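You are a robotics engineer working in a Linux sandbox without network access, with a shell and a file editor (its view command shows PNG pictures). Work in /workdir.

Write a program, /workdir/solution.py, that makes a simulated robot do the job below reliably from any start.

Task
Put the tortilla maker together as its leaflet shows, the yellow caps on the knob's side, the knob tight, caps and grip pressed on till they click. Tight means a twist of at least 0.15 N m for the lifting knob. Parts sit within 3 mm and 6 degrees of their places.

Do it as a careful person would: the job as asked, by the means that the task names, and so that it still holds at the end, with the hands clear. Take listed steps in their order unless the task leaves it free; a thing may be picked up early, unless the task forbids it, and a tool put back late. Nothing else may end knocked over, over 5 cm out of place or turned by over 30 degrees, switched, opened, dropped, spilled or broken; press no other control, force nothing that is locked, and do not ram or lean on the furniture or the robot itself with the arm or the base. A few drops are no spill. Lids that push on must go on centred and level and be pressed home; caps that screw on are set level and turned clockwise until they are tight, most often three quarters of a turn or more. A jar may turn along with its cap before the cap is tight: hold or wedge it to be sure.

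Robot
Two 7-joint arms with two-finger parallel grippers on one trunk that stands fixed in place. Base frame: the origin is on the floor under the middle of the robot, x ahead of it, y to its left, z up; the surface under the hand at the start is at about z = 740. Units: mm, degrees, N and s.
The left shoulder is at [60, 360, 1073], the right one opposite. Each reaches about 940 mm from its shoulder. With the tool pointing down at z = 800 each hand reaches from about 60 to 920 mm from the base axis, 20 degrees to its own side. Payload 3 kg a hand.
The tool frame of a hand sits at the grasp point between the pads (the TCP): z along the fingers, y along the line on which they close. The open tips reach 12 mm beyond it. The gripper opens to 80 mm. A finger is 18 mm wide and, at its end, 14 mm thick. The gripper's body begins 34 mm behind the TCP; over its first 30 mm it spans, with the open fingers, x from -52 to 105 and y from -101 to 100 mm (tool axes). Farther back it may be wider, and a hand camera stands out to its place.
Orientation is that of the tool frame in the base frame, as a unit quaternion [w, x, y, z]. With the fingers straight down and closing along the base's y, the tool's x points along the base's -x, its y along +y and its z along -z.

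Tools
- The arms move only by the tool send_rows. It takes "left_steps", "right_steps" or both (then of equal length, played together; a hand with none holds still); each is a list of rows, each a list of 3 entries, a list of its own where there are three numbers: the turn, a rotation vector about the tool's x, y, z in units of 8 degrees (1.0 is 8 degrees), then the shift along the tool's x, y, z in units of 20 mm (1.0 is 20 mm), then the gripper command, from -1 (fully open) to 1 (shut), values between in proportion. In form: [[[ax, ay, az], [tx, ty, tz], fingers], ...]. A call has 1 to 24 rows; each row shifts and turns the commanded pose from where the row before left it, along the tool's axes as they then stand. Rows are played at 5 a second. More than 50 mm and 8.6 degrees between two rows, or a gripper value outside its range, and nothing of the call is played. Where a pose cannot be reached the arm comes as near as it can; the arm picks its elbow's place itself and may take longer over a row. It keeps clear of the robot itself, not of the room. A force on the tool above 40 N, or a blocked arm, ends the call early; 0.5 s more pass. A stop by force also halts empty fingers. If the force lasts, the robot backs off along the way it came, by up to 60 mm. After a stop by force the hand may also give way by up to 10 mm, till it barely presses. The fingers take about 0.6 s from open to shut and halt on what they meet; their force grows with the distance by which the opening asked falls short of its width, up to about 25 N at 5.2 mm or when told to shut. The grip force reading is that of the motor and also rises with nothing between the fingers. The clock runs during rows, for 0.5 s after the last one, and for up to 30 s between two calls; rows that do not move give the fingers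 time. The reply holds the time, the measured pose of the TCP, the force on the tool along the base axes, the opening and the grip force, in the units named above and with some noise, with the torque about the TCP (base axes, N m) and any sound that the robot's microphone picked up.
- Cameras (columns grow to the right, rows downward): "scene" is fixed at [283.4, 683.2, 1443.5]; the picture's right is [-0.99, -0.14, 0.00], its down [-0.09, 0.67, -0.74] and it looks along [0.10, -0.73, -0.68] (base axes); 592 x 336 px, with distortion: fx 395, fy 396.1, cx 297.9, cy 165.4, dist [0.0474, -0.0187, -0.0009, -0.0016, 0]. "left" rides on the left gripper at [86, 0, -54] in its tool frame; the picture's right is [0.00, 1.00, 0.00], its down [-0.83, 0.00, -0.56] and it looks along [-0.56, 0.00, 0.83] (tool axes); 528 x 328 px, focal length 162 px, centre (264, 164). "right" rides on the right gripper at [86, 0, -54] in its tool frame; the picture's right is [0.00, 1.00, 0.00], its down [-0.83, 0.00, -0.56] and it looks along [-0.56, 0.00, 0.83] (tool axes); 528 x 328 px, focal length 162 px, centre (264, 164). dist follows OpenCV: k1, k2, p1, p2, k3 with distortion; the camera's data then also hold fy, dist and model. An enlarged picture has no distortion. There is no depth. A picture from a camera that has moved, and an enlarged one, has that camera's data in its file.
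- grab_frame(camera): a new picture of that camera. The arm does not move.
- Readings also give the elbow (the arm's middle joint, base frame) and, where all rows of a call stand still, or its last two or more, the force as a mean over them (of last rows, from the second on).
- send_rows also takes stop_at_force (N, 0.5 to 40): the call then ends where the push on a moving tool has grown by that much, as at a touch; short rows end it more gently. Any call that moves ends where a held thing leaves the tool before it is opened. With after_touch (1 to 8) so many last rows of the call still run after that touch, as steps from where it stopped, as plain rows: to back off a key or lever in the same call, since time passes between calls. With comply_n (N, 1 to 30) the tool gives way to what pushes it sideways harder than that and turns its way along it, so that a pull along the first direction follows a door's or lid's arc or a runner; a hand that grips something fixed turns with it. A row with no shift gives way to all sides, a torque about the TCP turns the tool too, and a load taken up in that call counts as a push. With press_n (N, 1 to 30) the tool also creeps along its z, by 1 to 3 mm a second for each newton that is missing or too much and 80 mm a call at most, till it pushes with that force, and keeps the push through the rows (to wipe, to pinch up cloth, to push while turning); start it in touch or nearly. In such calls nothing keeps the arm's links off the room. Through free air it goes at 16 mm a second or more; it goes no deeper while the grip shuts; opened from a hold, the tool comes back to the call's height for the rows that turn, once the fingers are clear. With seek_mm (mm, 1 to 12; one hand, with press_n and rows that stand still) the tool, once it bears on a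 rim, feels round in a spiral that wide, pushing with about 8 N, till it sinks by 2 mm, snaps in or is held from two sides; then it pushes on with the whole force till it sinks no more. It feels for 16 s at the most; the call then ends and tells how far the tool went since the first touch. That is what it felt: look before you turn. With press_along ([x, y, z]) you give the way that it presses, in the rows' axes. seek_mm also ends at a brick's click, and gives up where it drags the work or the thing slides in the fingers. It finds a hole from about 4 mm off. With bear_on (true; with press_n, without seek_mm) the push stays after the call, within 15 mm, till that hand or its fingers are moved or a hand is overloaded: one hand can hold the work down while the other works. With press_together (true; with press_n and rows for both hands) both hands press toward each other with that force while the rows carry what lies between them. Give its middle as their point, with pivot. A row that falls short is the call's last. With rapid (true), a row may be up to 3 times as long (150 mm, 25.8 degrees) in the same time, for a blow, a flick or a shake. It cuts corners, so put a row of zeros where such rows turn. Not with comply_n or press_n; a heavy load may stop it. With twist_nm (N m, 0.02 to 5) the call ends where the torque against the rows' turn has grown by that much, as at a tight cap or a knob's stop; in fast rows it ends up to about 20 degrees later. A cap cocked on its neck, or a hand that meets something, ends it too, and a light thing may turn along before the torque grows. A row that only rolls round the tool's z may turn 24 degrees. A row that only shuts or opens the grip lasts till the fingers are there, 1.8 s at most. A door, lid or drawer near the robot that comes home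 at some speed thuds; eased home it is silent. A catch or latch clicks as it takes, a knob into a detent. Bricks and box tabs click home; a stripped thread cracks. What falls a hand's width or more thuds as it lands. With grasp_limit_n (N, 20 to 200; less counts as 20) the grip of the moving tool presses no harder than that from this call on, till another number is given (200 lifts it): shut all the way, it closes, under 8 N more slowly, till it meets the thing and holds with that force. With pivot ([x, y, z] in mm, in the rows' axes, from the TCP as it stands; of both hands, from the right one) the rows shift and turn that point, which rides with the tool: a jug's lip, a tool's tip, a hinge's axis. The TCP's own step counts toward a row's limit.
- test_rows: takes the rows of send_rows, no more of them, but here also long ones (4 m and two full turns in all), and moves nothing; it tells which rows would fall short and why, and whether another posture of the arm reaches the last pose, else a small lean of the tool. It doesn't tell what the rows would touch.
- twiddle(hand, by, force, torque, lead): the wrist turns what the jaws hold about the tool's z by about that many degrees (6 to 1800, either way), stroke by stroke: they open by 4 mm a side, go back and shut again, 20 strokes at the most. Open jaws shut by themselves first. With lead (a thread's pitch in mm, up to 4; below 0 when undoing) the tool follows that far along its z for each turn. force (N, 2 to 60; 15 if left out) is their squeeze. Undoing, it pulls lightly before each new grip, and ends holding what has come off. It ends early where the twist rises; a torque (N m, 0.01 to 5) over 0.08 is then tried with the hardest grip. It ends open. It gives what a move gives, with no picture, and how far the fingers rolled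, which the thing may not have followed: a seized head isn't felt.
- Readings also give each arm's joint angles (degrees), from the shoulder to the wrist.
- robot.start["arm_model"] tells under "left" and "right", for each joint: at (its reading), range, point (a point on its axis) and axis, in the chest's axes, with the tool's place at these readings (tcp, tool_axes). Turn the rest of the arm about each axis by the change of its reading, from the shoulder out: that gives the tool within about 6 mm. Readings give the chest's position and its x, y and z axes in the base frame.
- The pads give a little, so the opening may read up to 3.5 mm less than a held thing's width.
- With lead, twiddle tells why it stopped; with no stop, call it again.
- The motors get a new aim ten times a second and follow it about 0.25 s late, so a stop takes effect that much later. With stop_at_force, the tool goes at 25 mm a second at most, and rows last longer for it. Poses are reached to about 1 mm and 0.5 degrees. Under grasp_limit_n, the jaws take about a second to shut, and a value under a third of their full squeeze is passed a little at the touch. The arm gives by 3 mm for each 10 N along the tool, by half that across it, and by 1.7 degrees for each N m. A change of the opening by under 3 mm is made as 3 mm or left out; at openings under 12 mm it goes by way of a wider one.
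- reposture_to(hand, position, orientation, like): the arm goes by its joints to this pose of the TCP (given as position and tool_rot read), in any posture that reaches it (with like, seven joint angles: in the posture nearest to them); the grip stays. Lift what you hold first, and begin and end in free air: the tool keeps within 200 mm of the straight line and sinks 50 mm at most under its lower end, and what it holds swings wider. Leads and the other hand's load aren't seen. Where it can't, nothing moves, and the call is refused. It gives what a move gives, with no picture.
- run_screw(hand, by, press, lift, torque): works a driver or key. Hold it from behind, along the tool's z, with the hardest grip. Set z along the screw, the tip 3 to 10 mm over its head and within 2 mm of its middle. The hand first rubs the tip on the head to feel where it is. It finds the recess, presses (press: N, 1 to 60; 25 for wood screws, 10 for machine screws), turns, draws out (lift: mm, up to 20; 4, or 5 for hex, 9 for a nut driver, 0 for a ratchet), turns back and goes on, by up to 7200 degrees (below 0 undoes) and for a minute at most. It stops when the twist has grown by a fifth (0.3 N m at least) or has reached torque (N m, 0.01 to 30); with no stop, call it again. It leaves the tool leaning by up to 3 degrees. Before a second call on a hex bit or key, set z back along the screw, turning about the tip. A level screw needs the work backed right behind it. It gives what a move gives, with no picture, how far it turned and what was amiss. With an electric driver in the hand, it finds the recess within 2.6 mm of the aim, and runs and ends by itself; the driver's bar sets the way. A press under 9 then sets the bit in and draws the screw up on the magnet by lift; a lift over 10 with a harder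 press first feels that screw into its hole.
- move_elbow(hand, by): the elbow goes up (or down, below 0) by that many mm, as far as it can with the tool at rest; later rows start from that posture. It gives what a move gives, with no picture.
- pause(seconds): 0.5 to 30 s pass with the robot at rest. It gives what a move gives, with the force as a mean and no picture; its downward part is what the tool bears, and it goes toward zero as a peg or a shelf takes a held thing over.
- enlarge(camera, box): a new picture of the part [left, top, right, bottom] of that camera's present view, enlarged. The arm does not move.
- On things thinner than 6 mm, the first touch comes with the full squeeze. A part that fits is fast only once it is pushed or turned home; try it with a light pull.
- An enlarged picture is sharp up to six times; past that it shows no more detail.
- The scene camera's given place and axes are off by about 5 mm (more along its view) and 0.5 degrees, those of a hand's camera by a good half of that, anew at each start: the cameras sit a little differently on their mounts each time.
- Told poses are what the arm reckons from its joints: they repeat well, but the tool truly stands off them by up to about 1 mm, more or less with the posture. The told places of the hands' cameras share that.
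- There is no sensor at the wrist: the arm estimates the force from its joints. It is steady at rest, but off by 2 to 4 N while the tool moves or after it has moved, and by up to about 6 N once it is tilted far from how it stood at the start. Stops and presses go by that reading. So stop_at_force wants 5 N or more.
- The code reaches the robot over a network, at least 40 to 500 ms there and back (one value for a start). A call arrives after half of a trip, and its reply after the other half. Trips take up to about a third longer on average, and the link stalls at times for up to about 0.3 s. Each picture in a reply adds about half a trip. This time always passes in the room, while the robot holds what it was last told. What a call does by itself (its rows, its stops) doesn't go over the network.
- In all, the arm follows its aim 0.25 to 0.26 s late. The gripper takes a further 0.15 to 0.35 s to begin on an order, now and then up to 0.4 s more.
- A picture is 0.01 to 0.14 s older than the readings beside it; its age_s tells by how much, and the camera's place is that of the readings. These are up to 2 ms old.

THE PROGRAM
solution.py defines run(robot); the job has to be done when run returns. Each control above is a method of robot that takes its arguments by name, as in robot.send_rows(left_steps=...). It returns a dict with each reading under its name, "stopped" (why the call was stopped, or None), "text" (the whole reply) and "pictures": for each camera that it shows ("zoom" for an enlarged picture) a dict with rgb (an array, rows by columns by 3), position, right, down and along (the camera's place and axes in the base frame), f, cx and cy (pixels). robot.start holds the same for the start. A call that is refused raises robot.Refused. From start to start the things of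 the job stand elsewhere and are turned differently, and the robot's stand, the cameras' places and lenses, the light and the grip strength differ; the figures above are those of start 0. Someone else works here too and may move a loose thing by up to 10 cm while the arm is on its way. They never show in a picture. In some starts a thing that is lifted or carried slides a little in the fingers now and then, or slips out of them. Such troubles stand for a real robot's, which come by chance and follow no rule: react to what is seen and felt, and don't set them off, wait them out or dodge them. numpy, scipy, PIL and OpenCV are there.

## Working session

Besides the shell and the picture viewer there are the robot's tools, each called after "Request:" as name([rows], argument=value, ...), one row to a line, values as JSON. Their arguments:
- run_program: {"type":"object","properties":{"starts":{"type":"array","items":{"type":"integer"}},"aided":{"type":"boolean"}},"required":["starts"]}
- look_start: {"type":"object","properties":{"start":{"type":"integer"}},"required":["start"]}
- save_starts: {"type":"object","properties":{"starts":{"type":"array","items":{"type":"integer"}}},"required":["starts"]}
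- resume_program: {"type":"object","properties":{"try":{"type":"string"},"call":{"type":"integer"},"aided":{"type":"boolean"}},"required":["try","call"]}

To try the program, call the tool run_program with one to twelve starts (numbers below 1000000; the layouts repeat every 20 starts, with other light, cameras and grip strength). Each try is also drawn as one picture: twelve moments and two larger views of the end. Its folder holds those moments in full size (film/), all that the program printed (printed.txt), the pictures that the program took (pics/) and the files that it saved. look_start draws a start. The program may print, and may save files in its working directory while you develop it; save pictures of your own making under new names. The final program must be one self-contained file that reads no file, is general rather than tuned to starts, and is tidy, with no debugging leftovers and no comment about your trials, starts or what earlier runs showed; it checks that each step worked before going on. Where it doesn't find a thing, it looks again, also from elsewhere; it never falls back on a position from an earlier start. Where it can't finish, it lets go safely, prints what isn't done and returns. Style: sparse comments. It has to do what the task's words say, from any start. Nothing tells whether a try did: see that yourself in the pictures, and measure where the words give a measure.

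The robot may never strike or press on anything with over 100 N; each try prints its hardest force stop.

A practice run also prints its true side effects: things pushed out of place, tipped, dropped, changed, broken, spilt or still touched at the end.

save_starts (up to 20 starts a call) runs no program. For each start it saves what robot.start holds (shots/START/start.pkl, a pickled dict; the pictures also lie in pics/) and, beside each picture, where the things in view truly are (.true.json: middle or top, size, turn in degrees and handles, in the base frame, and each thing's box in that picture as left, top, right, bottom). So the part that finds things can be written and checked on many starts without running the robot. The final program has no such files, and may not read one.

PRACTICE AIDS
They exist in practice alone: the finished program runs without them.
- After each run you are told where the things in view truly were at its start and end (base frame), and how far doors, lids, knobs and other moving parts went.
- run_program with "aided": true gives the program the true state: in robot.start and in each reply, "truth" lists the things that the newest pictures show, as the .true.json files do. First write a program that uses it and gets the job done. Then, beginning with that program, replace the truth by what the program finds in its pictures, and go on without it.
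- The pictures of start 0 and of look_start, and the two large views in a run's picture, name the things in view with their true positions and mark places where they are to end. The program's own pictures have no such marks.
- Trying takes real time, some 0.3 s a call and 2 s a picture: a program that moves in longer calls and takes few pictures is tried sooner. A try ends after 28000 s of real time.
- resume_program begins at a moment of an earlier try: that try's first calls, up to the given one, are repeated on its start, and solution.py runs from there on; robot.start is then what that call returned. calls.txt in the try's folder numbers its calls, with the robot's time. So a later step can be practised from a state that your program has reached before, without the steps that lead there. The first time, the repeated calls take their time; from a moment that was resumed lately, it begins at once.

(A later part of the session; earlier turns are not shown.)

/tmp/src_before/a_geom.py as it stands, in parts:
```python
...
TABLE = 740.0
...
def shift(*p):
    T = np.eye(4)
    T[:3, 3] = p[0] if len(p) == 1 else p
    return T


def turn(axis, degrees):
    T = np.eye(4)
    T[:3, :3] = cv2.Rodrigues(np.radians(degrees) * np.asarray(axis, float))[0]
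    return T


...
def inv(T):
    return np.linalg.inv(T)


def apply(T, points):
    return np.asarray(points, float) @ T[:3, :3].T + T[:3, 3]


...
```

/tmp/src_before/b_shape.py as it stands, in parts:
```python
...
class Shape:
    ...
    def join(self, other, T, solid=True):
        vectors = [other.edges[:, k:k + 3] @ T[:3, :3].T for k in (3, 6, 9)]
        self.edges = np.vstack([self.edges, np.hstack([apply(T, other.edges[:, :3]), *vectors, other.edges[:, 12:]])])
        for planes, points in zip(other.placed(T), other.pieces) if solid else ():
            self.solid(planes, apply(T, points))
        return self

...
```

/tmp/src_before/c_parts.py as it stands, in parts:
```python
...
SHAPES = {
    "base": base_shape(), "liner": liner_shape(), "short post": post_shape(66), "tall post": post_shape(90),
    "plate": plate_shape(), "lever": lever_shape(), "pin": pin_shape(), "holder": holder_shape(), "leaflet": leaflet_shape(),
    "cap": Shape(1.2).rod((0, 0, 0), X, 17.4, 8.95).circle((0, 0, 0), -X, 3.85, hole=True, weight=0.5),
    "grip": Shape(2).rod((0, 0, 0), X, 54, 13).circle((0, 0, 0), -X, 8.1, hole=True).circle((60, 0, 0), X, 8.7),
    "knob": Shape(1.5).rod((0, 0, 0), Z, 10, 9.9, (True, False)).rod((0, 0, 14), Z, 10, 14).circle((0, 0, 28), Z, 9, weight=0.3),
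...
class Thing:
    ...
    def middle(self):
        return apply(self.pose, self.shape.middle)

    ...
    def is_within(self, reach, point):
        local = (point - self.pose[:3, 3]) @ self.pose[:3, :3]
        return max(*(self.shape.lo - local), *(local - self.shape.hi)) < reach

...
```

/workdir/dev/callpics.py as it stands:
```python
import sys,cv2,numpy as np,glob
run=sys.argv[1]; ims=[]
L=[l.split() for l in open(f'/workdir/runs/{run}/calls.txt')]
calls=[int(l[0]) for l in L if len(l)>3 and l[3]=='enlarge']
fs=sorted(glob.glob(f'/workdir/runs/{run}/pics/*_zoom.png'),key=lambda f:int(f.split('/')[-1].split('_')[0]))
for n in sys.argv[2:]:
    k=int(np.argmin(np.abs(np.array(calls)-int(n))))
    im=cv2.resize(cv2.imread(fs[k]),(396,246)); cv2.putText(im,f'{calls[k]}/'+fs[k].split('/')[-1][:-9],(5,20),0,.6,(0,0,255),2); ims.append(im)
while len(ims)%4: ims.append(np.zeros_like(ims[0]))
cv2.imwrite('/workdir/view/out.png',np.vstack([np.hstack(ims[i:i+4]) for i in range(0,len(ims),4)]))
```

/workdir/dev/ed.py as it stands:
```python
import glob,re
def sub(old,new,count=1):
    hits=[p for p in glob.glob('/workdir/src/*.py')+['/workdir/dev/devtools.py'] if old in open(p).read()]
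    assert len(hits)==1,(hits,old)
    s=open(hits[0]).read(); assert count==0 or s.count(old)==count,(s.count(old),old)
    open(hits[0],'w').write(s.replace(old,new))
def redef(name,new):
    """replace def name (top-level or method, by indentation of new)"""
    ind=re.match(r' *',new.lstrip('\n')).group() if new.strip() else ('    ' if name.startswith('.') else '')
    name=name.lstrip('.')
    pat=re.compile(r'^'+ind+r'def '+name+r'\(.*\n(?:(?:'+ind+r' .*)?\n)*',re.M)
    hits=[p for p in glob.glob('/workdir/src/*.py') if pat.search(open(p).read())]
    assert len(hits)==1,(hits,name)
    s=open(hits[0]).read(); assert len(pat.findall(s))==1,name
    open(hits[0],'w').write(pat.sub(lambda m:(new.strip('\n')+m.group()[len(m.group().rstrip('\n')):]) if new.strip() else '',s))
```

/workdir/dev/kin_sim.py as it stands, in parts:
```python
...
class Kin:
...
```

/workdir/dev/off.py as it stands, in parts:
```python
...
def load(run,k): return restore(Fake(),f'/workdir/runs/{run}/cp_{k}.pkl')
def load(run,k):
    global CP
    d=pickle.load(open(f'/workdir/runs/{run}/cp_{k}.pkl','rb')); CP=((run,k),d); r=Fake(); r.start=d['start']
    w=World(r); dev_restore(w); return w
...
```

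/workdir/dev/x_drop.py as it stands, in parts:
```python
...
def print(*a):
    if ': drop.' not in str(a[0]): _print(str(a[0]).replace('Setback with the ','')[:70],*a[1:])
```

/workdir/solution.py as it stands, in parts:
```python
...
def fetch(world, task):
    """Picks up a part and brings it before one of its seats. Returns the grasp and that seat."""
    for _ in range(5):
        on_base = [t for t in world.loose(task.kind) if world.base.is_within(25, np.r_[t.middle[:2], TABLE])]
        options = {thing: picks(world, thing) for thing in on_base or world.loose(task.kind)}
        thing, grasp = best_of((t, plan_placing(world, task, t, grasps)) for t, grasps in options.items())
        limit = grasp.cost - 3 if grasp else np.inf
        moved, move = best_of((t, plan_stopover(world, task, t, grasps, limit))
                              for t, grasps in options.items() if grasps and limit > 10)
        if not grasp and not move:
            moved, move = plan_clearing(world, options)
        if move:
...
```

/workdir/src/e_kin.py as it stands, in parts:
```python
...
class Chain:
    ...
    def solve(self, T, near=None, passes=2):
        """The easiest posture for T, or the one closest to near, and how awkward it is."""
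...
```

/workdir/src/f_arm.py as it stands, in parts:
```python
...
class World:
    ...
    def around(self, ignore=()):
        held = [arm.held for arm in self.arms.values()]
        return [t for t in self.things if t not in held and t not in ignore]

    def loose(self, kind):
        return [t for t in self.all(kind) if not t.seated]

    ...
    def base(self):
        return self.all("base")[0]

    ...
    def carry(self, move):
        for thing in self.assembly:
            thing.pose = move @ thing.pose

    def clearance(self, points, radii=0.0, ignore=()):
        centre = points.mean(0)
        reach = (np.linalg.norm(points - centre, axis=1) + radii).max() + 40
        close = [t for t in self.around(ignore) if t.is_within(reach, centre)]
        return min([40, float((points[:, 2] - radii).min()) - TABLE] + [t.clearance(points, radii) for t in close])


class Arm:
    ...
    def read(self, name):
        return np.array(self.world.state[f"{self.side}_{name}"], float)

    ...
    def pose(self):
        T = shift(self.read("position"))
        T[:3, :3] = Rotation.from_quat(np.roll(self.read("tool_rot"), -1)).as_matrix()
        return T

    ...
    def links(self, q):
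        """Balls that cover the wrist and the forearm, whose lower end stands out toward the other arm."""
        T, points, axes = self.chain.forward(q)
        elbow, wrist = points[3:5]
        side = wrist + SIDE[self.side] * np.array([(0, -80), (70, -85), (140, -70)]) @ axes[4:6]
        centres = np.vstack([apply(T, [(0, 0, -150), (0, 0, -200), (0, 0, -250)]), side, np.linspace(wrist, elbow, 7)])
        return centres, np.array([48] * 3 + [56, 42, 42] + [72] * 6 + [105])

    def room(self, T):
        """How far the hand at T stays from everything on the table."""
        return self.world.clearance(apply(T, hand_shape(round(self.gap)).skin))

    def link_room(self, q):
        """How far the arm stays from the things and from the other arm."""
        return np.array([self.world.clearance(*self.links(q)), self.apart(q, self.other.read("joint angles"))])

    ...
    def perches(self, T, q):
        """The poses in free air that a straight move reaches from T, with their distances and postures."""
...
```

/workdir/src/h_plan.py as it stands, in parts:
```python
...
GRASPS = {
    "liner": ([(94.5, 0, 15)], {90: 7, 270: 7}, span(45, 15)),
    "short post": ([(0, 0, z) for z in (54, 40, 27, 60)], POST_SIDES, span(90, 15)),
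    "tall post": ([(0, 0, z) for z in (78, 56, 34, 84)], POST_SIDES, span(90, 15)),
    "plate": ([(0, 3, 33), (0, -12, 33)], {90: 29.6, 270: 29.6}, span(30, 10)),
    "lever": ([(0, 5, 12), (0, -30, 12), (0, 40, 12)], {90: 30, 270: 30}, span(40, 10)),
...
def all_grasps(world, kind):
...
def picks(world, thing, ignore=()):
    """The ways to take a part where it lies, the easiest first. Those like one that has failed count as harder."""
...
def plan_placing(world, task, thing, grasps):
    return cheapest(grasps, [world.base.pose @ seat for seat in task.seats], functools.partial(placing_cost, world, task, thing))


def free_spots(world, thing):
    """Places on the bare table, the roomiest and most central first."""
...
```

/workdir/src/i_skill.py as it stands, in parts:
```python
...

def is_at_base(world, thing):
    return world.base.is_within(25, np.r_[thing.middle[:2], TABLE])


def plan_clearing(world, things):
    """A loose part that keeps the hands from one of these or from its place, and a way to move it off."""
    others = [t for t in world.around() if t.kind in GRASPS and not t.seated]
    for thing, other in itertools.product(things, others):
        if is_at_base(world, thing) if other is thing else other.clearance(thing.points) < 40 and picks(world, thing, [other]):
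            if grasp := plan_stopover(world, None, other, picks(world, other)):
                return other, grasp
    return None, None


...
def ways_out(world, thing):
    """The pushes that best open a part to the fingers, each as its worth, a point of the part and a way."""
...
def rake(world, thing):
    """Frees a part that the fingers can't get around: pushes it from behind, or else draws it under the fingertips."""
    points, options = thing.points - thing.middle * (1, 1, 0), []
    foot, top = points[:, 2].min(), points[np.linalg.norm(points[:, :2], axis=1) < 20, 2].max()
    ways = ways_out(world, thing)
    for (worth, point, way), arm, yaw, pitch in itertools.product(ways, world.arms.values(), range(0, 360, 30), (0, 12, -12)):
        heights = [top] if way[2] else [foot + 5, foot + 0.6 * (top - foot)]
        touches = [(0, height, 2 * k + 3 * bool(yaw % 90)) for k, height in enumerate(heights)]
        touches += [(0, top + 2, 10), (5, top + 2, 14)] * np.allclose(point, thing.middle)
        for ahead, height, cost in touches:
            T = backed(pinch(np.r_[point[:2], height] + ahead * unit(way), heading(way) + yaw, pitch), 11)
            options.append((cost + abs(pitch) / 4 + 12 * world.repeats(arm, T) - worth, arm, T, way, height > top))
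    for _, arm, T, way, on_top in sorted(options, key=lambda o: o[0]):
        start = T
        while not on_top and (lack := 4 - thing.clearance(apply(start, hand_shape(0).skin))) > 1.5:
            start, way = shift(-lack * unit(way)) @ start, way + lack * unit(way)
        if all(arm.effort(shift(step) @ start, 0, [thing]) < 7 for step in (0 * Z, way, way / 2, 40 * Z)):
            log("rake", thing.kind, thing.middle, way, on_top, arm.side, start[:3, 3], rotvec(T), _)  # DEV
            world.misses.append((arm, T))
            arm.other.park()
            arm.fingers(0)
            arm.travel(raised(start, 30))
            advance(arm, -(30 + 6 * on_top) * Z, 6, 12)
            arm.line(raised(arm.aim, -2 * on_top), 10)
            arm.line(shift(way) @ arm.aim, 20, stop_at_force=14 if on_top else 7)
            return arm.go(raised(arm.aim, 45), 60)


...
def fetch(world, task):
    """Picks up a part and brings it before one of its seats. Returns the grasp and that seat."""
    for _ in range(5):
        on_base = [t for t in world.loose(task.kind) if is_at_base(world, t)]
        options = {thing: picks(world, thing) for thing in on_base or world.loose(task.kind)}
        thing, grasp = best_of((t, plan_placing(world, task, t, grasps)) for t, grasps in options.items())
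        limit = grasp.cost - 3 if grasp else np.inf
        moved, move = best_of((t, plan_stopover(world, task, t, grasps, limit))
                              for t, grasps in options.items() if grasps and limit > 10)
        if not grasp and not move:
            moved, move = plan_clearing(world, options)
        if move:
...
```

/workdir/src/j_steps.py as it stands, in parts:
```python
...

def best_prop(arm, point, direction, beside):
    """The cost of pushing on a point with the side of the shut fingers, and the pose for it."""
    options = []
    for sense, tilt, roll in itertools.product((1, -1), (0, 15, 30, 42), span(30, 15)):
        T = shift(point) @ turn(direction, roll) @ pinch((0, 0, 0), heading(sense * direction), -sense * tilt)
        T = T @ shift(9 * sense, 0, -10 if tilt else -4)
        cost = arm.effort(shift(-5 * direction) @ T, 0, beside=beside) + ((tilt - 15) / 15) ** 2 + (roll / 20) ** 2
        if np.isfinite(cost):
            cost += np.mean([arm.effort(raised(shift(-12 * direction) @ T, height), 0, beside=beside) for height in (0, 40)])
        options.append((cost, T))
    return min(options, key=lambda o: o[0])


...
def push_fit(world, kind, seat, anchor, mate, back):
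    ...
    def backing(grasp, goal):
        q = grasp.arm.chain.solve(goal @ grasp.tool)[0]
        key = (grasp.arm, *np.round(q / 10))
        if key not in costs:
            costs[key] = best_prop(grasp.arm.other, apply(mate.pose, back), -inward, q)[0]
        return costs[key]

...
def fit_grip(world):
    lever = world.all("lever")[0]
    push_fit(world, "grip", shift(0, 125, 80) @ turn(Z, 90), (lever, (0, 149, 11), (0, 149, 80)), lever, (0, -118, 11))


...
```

View /workdir/runs/067_start273/film.png

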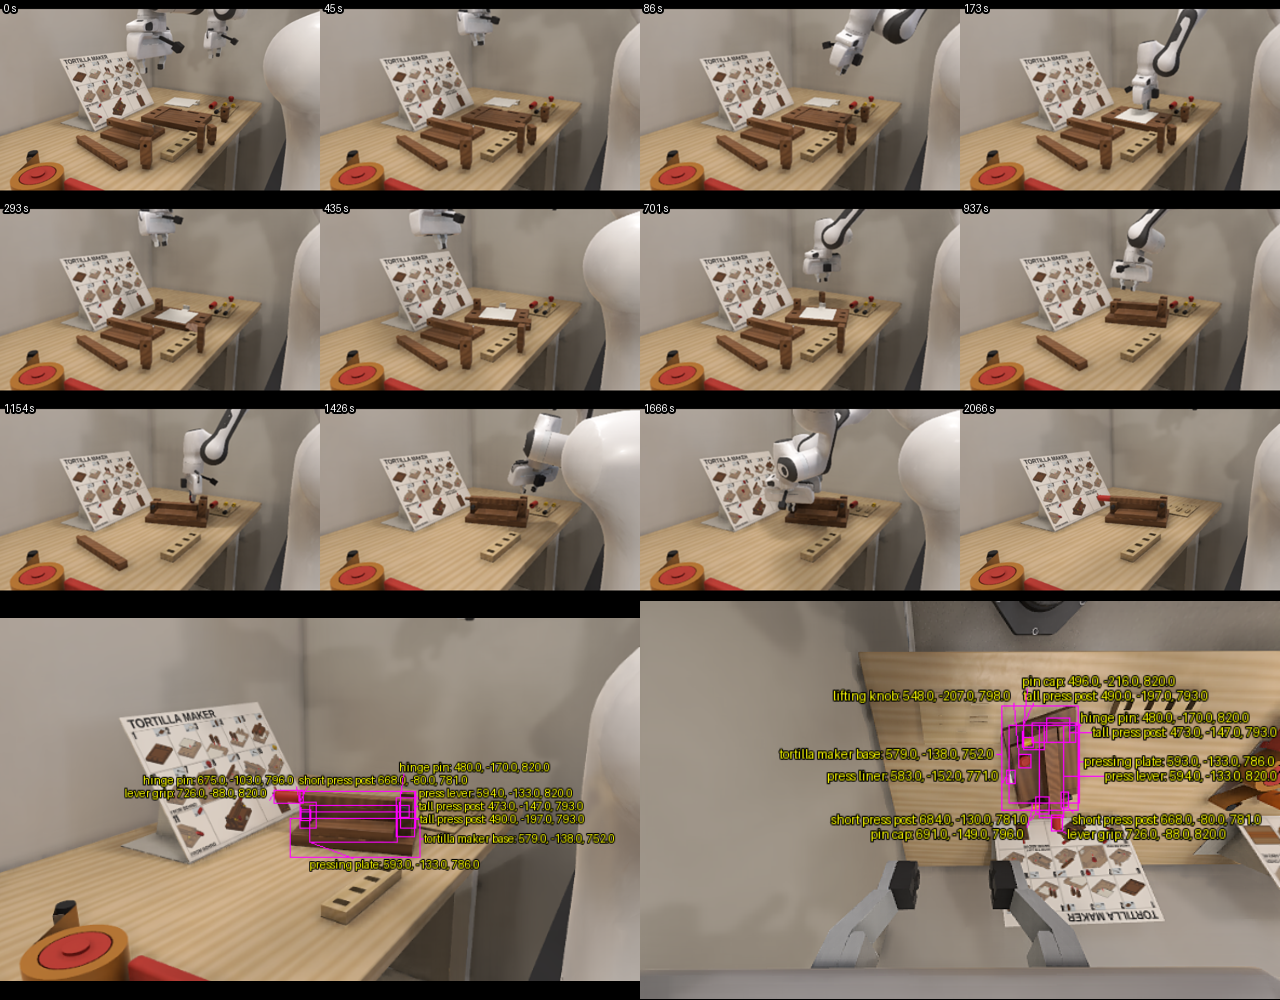

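View /workdir/runs/067_start285/film.png

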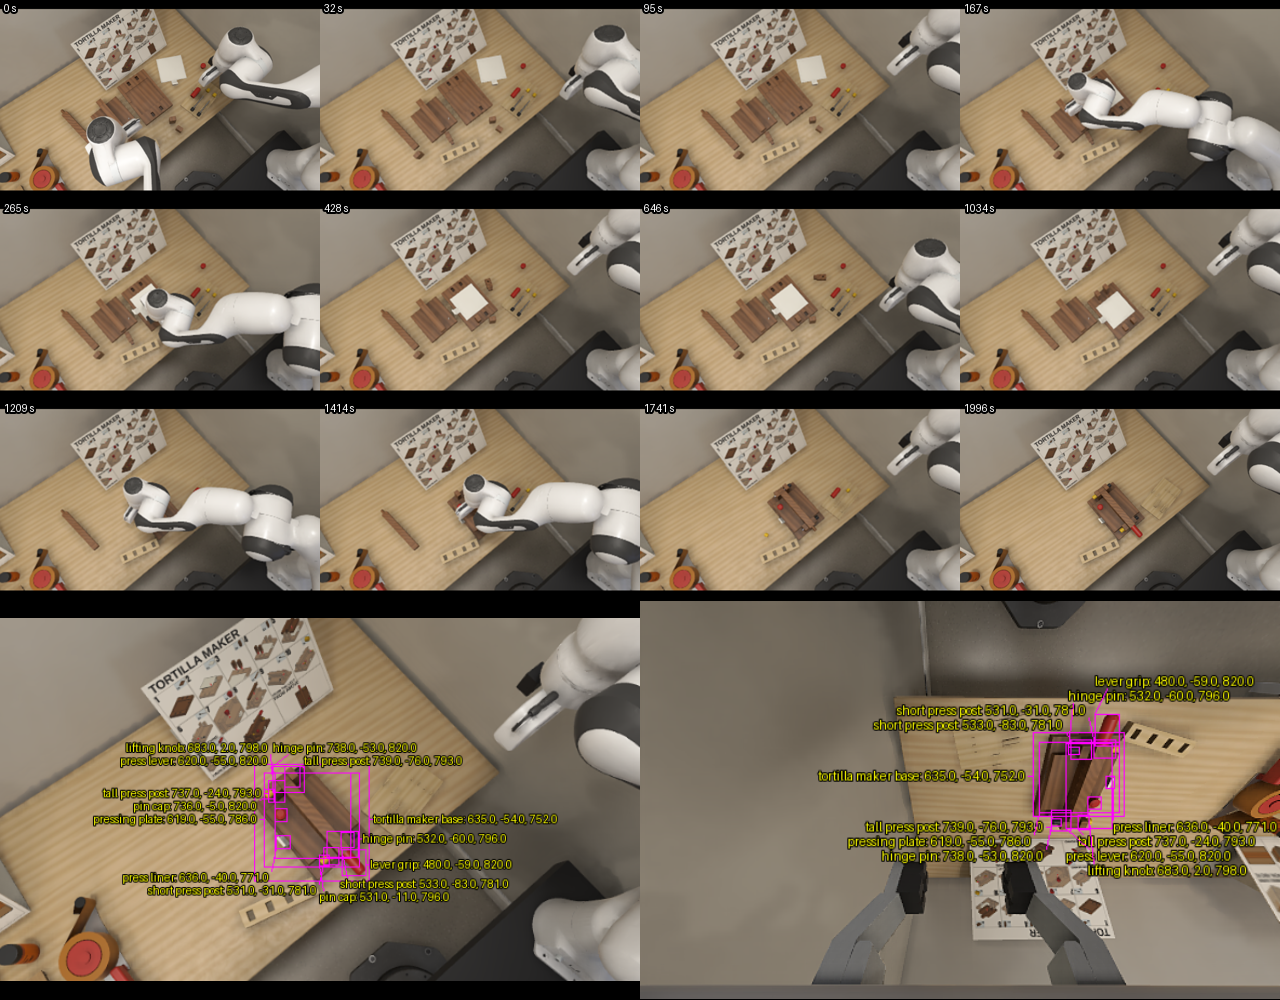

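```bash
cd /workdir && python3 - <<'E'
L=[l.split() for l in open('runs/067_start285/calls.txt')]
s=''.join({'enlarge':'e','send_rows':'s','reposture_to':'R'}.get(l[3],'?') for l in L)
import re
ms=[m.end() for m in re.finditer('ssssse',s) if 130<m.end()<800]; print(ms)
for m in ms: print(m,L[m-1][1],s[m-8:m+22])
open('/tmp/ms','w').write(' '.join(map(str,ms[:16])))
E
python3 dev/callpics.py 067_start285 $(cat /tmp/ms)
```

```text
[131, 144, 165, 177, 189, 317, 384, 402, 420, 487, 554, 577, 595, 606, 674, 691, 704, 724, 737, 749, 770, 777]
131 167.9 ssssssseesRsseesssssesssRsseee
144 187.6 eesssssesssRsseeesseeessssssee
165 213.9 esssssseesRssssssssesRsseessss
177 236.2 sssssssesRsseesssssesssRssssRR
189 278.1 eesssssesssRssssRRseeeeRseeeeR
317 441.1 eessssseRssssRRseeeeRseeeeRsee
384 535.2 eessssseRsesssssRseessssseRses
402 590.2 eessssseRsesssssRseessssseRsss
420 614.5 eessssseRssssRRseeeeRseeeeRsee
487 705.1 eessssseRssssRRseeeeRseeeeRsee
554 772.8 eesssssesRssesssssssRsseesssss
577 806.1 eessssseRsseeesseeesssssseeRse
595 825.7 esssssseeRseesssssesRssssRRsee
606 848.7 eesssssesRssssRRseeeeRseeeeRse
674 942.6 eessssseRseeesseeesssssseeRsRs
691 962.6 esssssseeRsRseesssssessRsseees
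704 983.4 eesssssessRsseeesseeesssssseeR
724 1003.7 esssssseeRsRsssssssseRsRseesss
737 1030.2 ssssssseRsRseesssssesRsseeesse
749 1048.0 eesssssesRsseeesseeesssssssses
770 1071.8 sssssssesssssseeRseeRsssssssss
777 1079.6 esssssseeRseeRsssssssssRseeRsR
```

View /workdir/view/out.png

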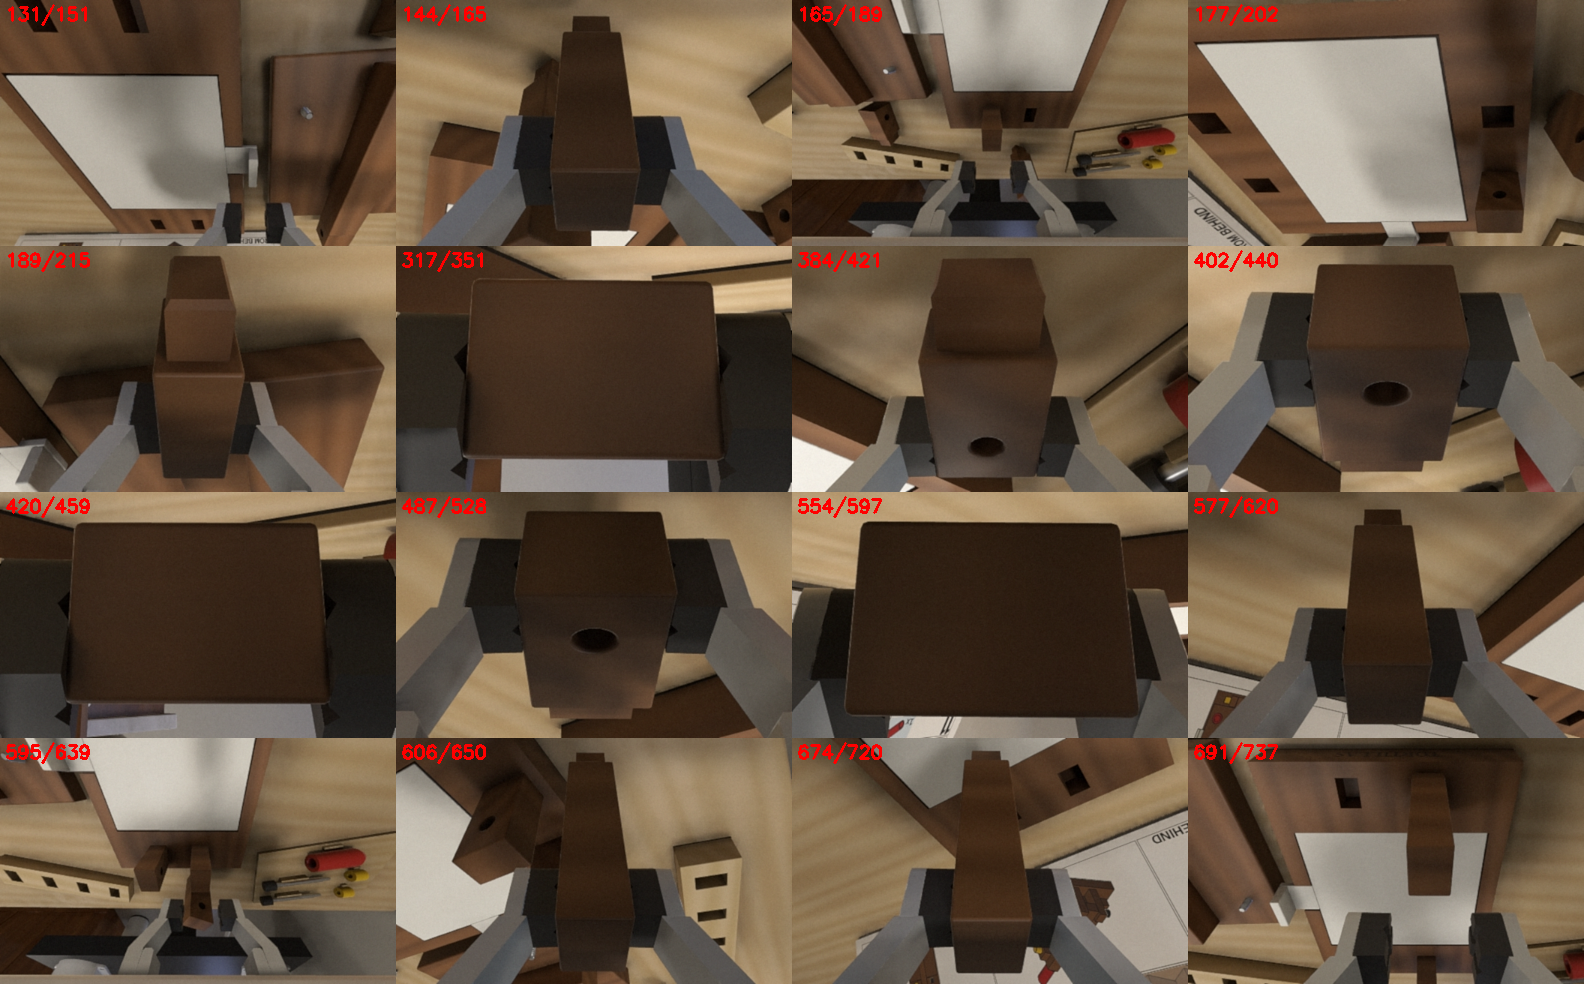

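```bash
cd /workdir && cat > /tmp/t.py <<'E'
__name__='x'
exec(open('dev/kin_sim.py').read())
def log(*a):
    if a[0] in('take','rake'): print(*a)
def prep(run,k,kind):
    w=load(run,k); part=None
    for a in w.arms.values(): a.aim=a.pose
    for t in w.things:
        if t.kind=='clutter' and abs(t.shape.size-SHAPES[kind].size)<.1: t.kind=kind; t.shape=SHAPES[kind]; part=t
    w.robot=Kin(w); return w,part
def attempt(f,*a):
    try: f(*a); print('ok')
    except Failed as e: print('FAIL',e)
w,cap=prep('066_start217','f1145','cap'); attempt(fit_cap,w,'plate')
w,_=prep('049_start226',14,'cap'); cap=w.loose('cap')[0]; cap.pose=w.base.pose@shift(57,104,33)@turn(Z,90)@shift(-8.7,0,0); attempt(fit_cap,w,'plate')
w,knob=prep('066_start206','f623','knob'); print(inv(w.base.pose)@knob.pose); print(len(picks(w,knob))); print([(round(a),c@w.base.pose[:3,:3]) for a,b,c in ways_out(w,knob)][-5:])
E
python3 /tmp/t.py; grep -v "^  " runs/066_start206/log.txt | awk -F'[[ ]' '$2>=560' | grep -v "CHECK\|follow_base\|strokes" | cut -c1-170 | head -24
```

```text
take cap left [483.34 -18.31 792.95] 5.26906604467975 [-127.28  127.28    0.  ]
take grip left [ 370.94 -309.51  758.5 ] 6.83737963467876 [  0. 180.   0.]
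FAIL no way to bring the cap to its place
rake cap [406.59  -2.02 771.59] [-35.    60.62   0.  ] True left [406.59  -2.02 793.54] [127.28 127.28  -0.  ] -46.10752154088395
FAIL no way to bring the cap to its place
[[  -0.28   -0.96    0.     -1.37]
 [   0.96   -0.28    0.   -100.72]
 [   0.      0.      1.     22.89]
 [   0.      0.      0.      1.  ]]
0
[(47, array([  0.81, -44.99,   0.  ])), (49, array([   2.33, -129.98,    0.  ])), (52, array([  35.9 , -124.95,    0.  ])), (62, array([ 19.33, -67.28,   0.  ])), (65, array([  1.26, -69.99,   0.  ]))]
[560 719s r1189] advance [  0.   0. -25.] moved [  0.6   0.  -24.8] left 0.20 [-0.6  1.1  1.5] False
[561 721s r1190] closed 26.70 29.0 [-0.4  1.   1.4]
[565 732s r1215] DROP knob [  -1.76 -100.81  147.74]
[566 733s r1217]   > send_rows heard: thud
[568 735s r1218] FAILED Failed('drop') 
[623 780s r1277] found ['knob'] knob [610.28 -64.42 774.  ] 0.81
[623 780s r1353] FAILED Failed('no way to bring the knob to its place') 
[675 847s r1429] found ['knob'] knob [609.11 -65.39 798.03] 0.50
[675 847s r1457] rake knob [609.11 -65.39 798.03] [70.  0.  0.] True left [609.11 -65.39 823.82] [-127.28  127.28    0.  ] -53.16
[679 887s r1482] advance [ -0.  -0. -36.] moved [  0.    0.1 -35.3] left 0.70 [ 0.4 -0.7  2.5] False
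[682 893s r1486] FAILED Failed('no way to bring the knob to its place') 
[735 935s r1543] found ['knob'] knob [610.25 -64.38 786.21] 0.58
[735 935s r1575] rake knob [610.25 -64.38 786.21] [70.  0.  0.] True left [610.25 -64.38 813.45] [127.28 127.28  -0.  ] -12.58
[738 972s r1597] advance [ -0.  -0. -36.] moved [ -0.1   0.2 -36.4] left -0.40 [ 1.3 -0.3  0.4] False
[741 979s r1601] FAILED Failed('no way to bring the knob to its place') 
[794 1019s r1651] found ['knob'] knob [417.44 488.81 752.  ] 0.48
[794 1019s r1659] take knob left [417.44 488.81 751.5 ] 35.93 [  -0. -150.   -0.]
[800 1040s r1672]    weak fit fit_0800_142_knob 0.24
[800 1040s r1672] inspect knob [(0.24, 70)] [-0.5   0.79  0.  ] 0.00
[800 1040s r1672] FAILED Failed('the knob does not lie as it did') 
[855 1086s r1726] found ['knob'] knob [608.9  -63.   786.68] 0.48
[855 1086s r1760] rake knob [608.9  -63.   786.68] [70.  0.  0.] True right [608.9 -63.  812.4] [-127.28  127.28    0.  ] -53.61
[858 1123s r1783] advance [ -0.  -0. -36.] moved [  0.   -0.2 -36.5] left -0.50 [-0.1  1.4  2.4] False
[861 1130s r1788] FAILED Failed('no way to bring the knob to its place') 
```

```bash
cd /workdir && head -13 /tmp/t.py > dev/stuck.py && cat > /tmp/t.py <<'E'
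exec(open('dev/stuck.py').read())
w,cap=prep('066_start217','f1145','cap')
w0=load('066_start217',14)
for W in (w0,w): print([(t.kind,t.seated,t.middle.round()) for t in W.things if t.kind in('clutter','leaflet','pin','cap')],W.area)
_ps=plan_stopover
def plan_stopover(world,task,thing,grasps,limit=np.inf):
    every=list(all_grasps(world,thing.kind)); r=_ps(world,task,thing,grasps,limit)
    print('stopover',thing.kind,thing.middle,len(grasps),task and len([g for g in every if g.cost<3 and plan_placing(world,task,thing,[g])]),len(free_spots(world,thing)),r and r.cost); return r
attempt(fit_cap,w,'plate')
E
python3 /tmp/t.py; tail -n +14 /tmp/kin.txt
```

```text
[('leaflet', False, array([728., -33., 870.])), ('pin', True, array([500., -80., 796.])), ('cap', False, array([ 283., -353.,  754.])), ('cap', False, array([ 322., -358.,  754.])), ('pin', True, array([294., -65., 819.])), ('clutter', False, array([364., 494., 770.]))] [[ 190 -520]
 [ 737  520]]
[('leaflet', False, array([728., -33., 870.])), ('pin', True, array([500., -80., 796.])), ('cap', False, array([ 322., -358.,  754.])), ('pin', True, array([295., -65., 819.])), ('cap', False, array([483., -18., 793.])), ('clutter', False, array([346., 488., 776.]))] [[ 190 -520]
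 [ 737  520]]
stopover cap [483.34 -18.31 792.95] 16 0 10 None
stopover cap [483.34 -18.31 792.95] 16 None 10 5.26906604467975
take cap left [483.34 -18.31 792.95] 5.26906604467975 [-127.28  127.28    0.  ]
stopover cap [ 322.32 -358.42  754.5 ] 26 0 10 None
stopover cap [490.    80.   747.45] 60 0 10 None
stopover grip [ 370.94 -309.51  758.5 ] 22 None 10 6.83737963467876
take grip left [ 370.94 -309.51  758.5 ] 6.83737963467876 [  0. 180.   0.]
stopover cap [ 322.32 -358.42  754.5 ] 26 0 10 None
stopover cap [490.    80.   747.45] 60 0 10 None
FAIL no way to bring the cap to its place
044_start144 L4 539 | r 0/33 c9 n1 d30 8s | r 31/15 c12 n1 d40 6s | r 0/15 c8 n1 d34 10s
049_start224 L4 538 | r 0/33 c9 n1 d30 9s | r 12/21 c10 n1 d24 9s | r 0/15 c8 n1 d34 15s
049_start225 L5 635 | l 16/21 c7 n2 d23 61s | l 26/15 c6 n2 d25 42s | r 24/15 c10 n1 d36 13s
059_start245 L5 634 | l 16/21 c7 n2 d23 63s | l 26/15 c6 n2 d25 41s | r 12/30 c13 n1 d19 13s
063_start245 L5 634 | l 16/21 c7 n2 d22 57s | l 26/15 c6 n2 d25 40s | r 24/15 c10 n1 d40 11s
042_start126 L6 509 | l 16/21 c7 n2 d21 58s | l 16/21 c6 n2 d25 49s | r 12/15 c7 n1 d22 17s
045_start146 L6 509 | l 16/21 c7 n2 d21 57s | l 16/21 c6 n2 d26 43s | r 12/15 c7 n1 d21 17s
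049_start226 L6 510 | l 16/21 c7 n2 d22 56s | l 16/21 c6 n2 d25 43s | r 12/15 c7 n1 d22 17s
044_start127 L7 635 | r 23/15 c8 n1 d36 12s | r 12/21 c8 n1 d24 14s | r 24/33 c16 n1 d25 32s
```

```bash
cd /workdir && cat > /tmp/e.py <<'E'
from ed import *
redef('plan_clearing','''def plan_clearing(world, things):
    """A loose part that keeps the hands from one of these, and a way to move it off."""
    others = [t for t in world.around() if t.kind in GRASPS and not t.seated]
    for thing, other in itertools.product(things, others):
        if other is not thing and other.clearance(thing.points) < 40 and picks(world, thing, [other]):
            if grasp := plan_stopover(world, None, other, picks(world, other)):
                return other, grasp
    return None, None
''')
sub('''def is_at_base(world, thing):
    return world.base.is_within(25, np.r_[thing.middle[:2], TABLE])


''','')
sub('''if is_at_base(world, t)]''','''if world.base.is_within(25, np.r_[t.middle[:2], TABLE])]''')
sub('def best_prop(arm, point, direction, beside):','def best_prop(arm, point, direction, beside, ignore=()):')
sub('@ T, 0, beside=beside) + ((tilt','@ T, 0, ignore, beside) + ((tilt')
sub('height), 0, beside=beside) for','height), 0, ignore, beside) for')
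sub('apply(mate.pose, back), -inward, q)[0]','apply(mate.pose, back), -inward, q, world.loose(kind))[0]')
sub('range(0, 360, 30), (0, 12, -12)):','range(0, 360, 30), (0, 12, -12, 35, -35)):')
E
PYTHONPATH=dev python3 /tmp/e.py; cat > /tmp/t.py <<'E'
exec(open('dev/stuck.py').read())
w,cap=prep('066_start217','f1145','cap'); attempt(fit_cap,w,'plate')
w,knob=prep('066_start206','f623','knob'); t=time.time(); attempt(rake,w,knob); print(time.time()-t)
E
python3 /tmp/t.py; awk 'length>135' src/*.py | grep -v DEV
```

```text
take cap left [483.34 -18.31 792.95] 12.796541797434317 [-127.28  127.28    0.  ]
take cap right [490.    80.   747.45] 8.510650795755645 [-180.    0.    0.]
ok
ok
58.77615475654602
```

```bash
cd /workdir && pkill -f kin_sim.py; cat > /tmp/e.py <<'E'
from ed import *
sub('range(0, 360, 30), (0, 12, -12, 35, -35)):','range(0, 360, 30), (0, 12, -12)):')
E
PYTHONPATH=dev python3 /tmp/e.py; tail -n +23 /tmp/kin.txt; OMP_NUM_THREADS=1 OPENBLAS_NUM_THREADS=1 timeout 570 python3 dev/kin_sim.py 3 1 8 15 16 17
```

```text
049_start227 L7 635 | r 23/15 c8 n1 d35 11s | r 12/21 c8 n1 d25 13s | r 24/33 c15 n1 d28 27s
066_start207 L7 634 | r 23/15 c8 n1 d36 9s | r 12/21 c8 n1 d24 11s | r 24/33 c15 n1 d27 31s
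049_start228 L8 658 | r 16/21 c8 n1 d35 11s | r 26/15 c7 n1 d33 12s | r 19/50 c19 n1 d29 23s
059_start248 L8 656 | r 16/21 c8 n1 d35 10s | r 26/15 c7 n1 d31 11s | r 24/30 c13 n1 d-1 21s
064_start268 L8 661 | r 16/21 c8 n1 d36 11s | r 26/15 c7 n1 d34 11s | r 19/50 c19 n1 d25 21s
049_start229 L9 637 | r 16/21 c8 n1 d35 13s | r 12/15 c7 n1 d15 9s | r 24/21 c10 n1 d22 8s
059_start249 L9 636 | r 26/15 c8 n1 d30 9s | r 12/15 c7 n1 d15 8s | r 24/21 c10 n1 d20 9s
064_start269 L9 635 | r 26/15 c8 n1 d29 9s | r 12/15 c7 n1 d14 9s | r 24/21 c10 n1 d22 9s
044_start130 L10 531 | r 26/15 c8 n1 d35 10s | r 0/21 c8 n1 d23 9s | r 0/15 c8 n1 d40 17s
049_start228 L8 658 | r 16/21 c8 n1 d35 6s | r 26/15 c7 n1 d33 7s | r 19/50 c19 n1 d29 15s
059_start248 L8 656 | r 16/21 c8 n1 d35 6s | r 26/15 c7 n1 d31 7s | r 24/30 c13 n1 d-1 13s
064_start268 L8 661 | r 16/21 c8 n1 d36 6s | r 26/15 c7 n1 d34 7s | r 19/50 c19 n1 d25 14s
041_start115 L15 640 | r 16/21 c8 n1 d35 8s | r 26/15 c7 n1 d35 10s | r 24/21 c10 n1 d20 9s
044_start135 L15 640 | r 16/21 c8 n1 d36 8s | r 12/15 c7 n1 d13 9s | r 24/21 c10 n1 d21 9s
064_start255 L15 640 | r 16/21 c8 n1 d34 8s | r 26/15 c7 n1 d31 9s | r 24/21 c9 n1 d23 7s
044_start136 L16 636 | r 16/21 c8 n1 d35 10s | r 26/15 c7 n1 d28 11s | r 24/21 c10 n1 d24 9s
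048_start216 L16 635 | r 16/21 c8 n1 d33 10s | r 26/15 c7 n1 d25 11s | r 24/21 c9 n1 d28 9s
064_start256 L16 636 | r 16/21 c8 n1 d33 10s | r 26/15 c7 n1 d25 11s | r 24/21 c10 n1 d26 9s
048_start217 L17 397 | r 16/21 c7 n2 d36 32s | r 12/21 c8 n2 d22 42s | r 0/15 c9 n1 d40 23s
064_start257 L17 395 | r 16/21 c7 n2 d35 33s | r 12/21 c8 n2 d22 42s | r 0/15 c8 n1 d40 21s
066_start217 L17 396 | r 16/21 c7 n2 d34 31s | r 12/21 c8 n2 d22 39s | r 0/15 c9 n1 d40 19s
```

```bash
cd /workdir && sed -i 's/\[56, 42, 42\]/[52, 38, 38]/' src/f_arm.py && cat > /tmp/t.py <<'E'
exec(open('dev/stuck.py').read())
def log(*a): pass
def job(j):
    run,dx,dy,yaw=j
    w=load(run,16)
    for a in w.arms.values(): a.aim=a.pose
    B=w.base.pose; w.carry(shift(dx,dy,0)@B@turn(Z,yaw)@inv(B)); r=w.robot=Kin(w)
    try: fit_grip(w); s=f'{r.at} c{r.grasp.cost:.0f} n{r.n} d{r.min:.0f}'
    except Failed as e: s='FAIL '+str(e)
    return f'{j} {w.base.pose[:2,3].round()} {s}'
import multiprocessing as mp
with mp.Pool(2) as p:
    for l in p.imap(job,[(r,*m) for r in('064_start268','059_start248','066_start202','066_start207') for m in((0,0,0),(15,0,0),(30,0,0),(0,40,0),(0,-40,0),(0,0,12),(0,0,-12))]): print(l,flush=True)
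E
OMP_NUM_THREADS=1 OPENBLAS_NUM_THREADS=1 timeout 570 python3 /tmp/t.py
```

```text
Traceback (most recent call last):
  File "/tmp/t.py", line 13, in <module>
    for l in p.imap(job,[(r,*m) for r in('064_start268','059_start248','066_start202','066_start207') for m in((0,0,0),(15,0,0),(30,0,0),(0,40,0),(0,-40,0),(0,0,12),(0,0,-12))]): print(l,flush=True)
             ~~~~~~^^^^^^^^^^^^^^^^^^^^^^^^^^^^^^^^^^^^^^^^^^^^^^^^^^^^^^^^^^^^^^^^^^^^^^^^^^^^^^^^^^^^^^^^^^^^^^^^^^^^^^^^^^^^^^^^^^^^^^^^^^^^^^^^^^^^^^^^^^^^^^^^^^^^^^^^^^^^^^
_pickle.PicklingError: Can't pickle <function job at 0x7f71e3693740>: import of module 'x' failed
```

```bash
cd /workdir && sed -i "s/^def log(\*a): pass/__name__='__main__'\ndef log(*a): pass/" /tmp/t.py && OMP_NUM_THREADS=1 OPENBLAS_NUM_THREADS=1 timeout 570 python3 /tmp/t.py
```

```text
('064_start268', 0, 0, 0) [661. -77.] r 19/50 c19 n1 d23
('064_start268', 15, 0, 0) [676. -77.] r 28/50 c20 n1 d17
('064_start268', 30, 0, 0) [691. -77.] r 28/44 c20 n1 d15
('064_start268', 0, 40, 0) [661. -37.] r 19/50 c19 n1 d19
('064_start268', 0, -40, 0) [ 661. -117.] FAIL no free way for the left arm
('064_start268', 0, 0, 12) [661. -77.] l 28/30 c12 n2 d40
('064_start268', 0, 0, -12) [661. -77.] r 24/21 c8 n1 d34
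('059_start248', 0, 0, 0) [656. -81.] r 24/30 c13 n1 d-1
('059_start248', 15, 0, 0) [671. -81.] r 19/50 c19 n1 d16
('059_start248', 30, 0, 0) [686. -81.] r 28/50 c20 n1 d9
('059_start248', 0, 40, 0) [656. -41.] r 28/33 c16 n1 d26
('059_start248', 0, -40, 0) [ 656. -121.] FAIL no free way for the left arm
('059_start248', 0, 0, 12) [656. -81.] FAIL no free way for the left arm
('059_start248', 0, 0, -12) [656. -81.] r 24/21 c8 n1 d37
('066_start202', 0, 0, 0) [636. -50.] r 24/30 c13 n1 d12
('066_start202', 15, 0, 0) [651. -50.] r 28/33 c16 n1 d22
('066_start202', 30, 0, 0) [666. -50.] r 19/50 c19 n1 d12
('066_start202', 0, 40, 0) [636. -10.] r 28/33 c15 n1 d32
('066_start202', 0, -40, 0) [636. -90.] r 24/21 c10 n1 d20
('066_start202', 0, 0, 12) [636. -50.] l 19/15 c5 n2 d30
('066_start202', 0, 0, -12) [636. -50.] r 12/21 c7 n1 d40
('066_start207', 0, 0, 0) [635. -85.] l 28/21 c8 n2 d34
('066_start207', 15, 0, 0) [650. -85.] r 19/44 c21 n1 d7
('066_start207', 30, 0, 0) [665. -85.] FAIL no free way for the left arm
('066_start207', 0, 40, 0) [635. -45.] l 28/21 c7 n2 d32
('066_start207', 0, -40, 0) [ 635. -125.] FAIL no free way for the left arm
('066_start207', 0, 0, 12) [635. -85.] l 24/15 c4 n2 d40
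('066_start207', 0, 0, -12) [635. -85.] r 24/21 c8 n1 d32
```

```bash
cd /workdir && cp /tmp/t.py dev/grip_far.py && cat > /tmp/t.py <<'E'
exec(open('dev/stuck.py').read())
_route=Arm.route
def route(s,T):
    try: return _route(s,T)
    except Failed:
        q=s.chain.solve(T)[0]; print('T',T[:3,3],T[:3,2],'q',q,'room',s.link_room(q),s.room(T),'other',s.other.read('joint angles'),s.other.aim[:3,2])
        for d,P,b in s.perches(T,q): print('  perch',P[:3,3]-T[:3,3],s.link_room(b),why(s,s.read('joint angles'),b))
        raise
Arm.route=route
for run,dx,dy,yaw in (('064_start268', 0, -40, 0),('059_start248', 0, 0, 12),('066_start207', 30, 0, 0),('066_start207', 0, -40, 0)):
    w=load(run,16)
    for a in w.arms.values(): a.aim=a.pose
    B=w.base.pose; w.carry(shift(dx,dy,0)@B@turn(Z,yaw)@inv(B)); r=w.robot=Kin(w)
    attempt(fit_grip,w)
E
python3 /tmp/t.py
```

```text
take grip right [ 705.05 -347.08  758.5 ] 13.885320561076618 [  0. 180.   0.]
T [ 518.87 -119.11  824.03] [ 0.5   0.   -0.87] q [ 63.28  37.18 -17.59 111.25 -43.53  18.21  91.15] room [40.    3.63] 11.101885906957364 other [11.37 73.63  2.59 38.49 23.34 64.71  2.2 ] [-0.    0.41 -0.91]
FAIL no free way for the left arm
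take grip right [ 706.01 -346.16  758.5 ] 22.248594658898973 [178.46  -0.    23.49]
T [ 515.18 -110.1   820.29] [ 0.62  0.32 -0.72] q [ 69.65  41.33 -17.89 103.79 -50.63  43.47 102.25] room [40.    0.27] 11.110120336603075 other [  14.67   65.07    7.89   58.33   22.33   40.87 -186.4 ] [ 0.17  0.44 -0.88]
FAIL no free way for the left arm
take grip right [ 585.18 -316.3   758.5 ] 21.4243609082527 [178.46  -0.    23.49]
T [ 522.71 -107.17  820.74] [ 0.63  0.29 -0.72] q [ 68.7   40.9  -18.13 104.69 -53.31  40.81 101.55] room [40.    1.35] 11.087589246609355 other [  14.69   66.11    6.44   56.32   23.07   41.03 -184.45] [ 0.2   0.43 -0.88]
FAIL no free way for the left arm
take grip right [ 585.18 -316.3   758.5 ] 15.741572437386877 [  0. 180.   0.]
T [ 493.08 -145.66  823.39] [ 0.53 -0.15 -0.84] q [ 60.02  36.88 -13.68 111.14 -64.26  11.6  -55.05] room [40.    3.42] 11.309082818764693 other [16.39 67.1   0.56 48.41 12.74 63.37  2.3 ] [-0.03  0.21 -0.98]
FAIL no free way for the left arm
```

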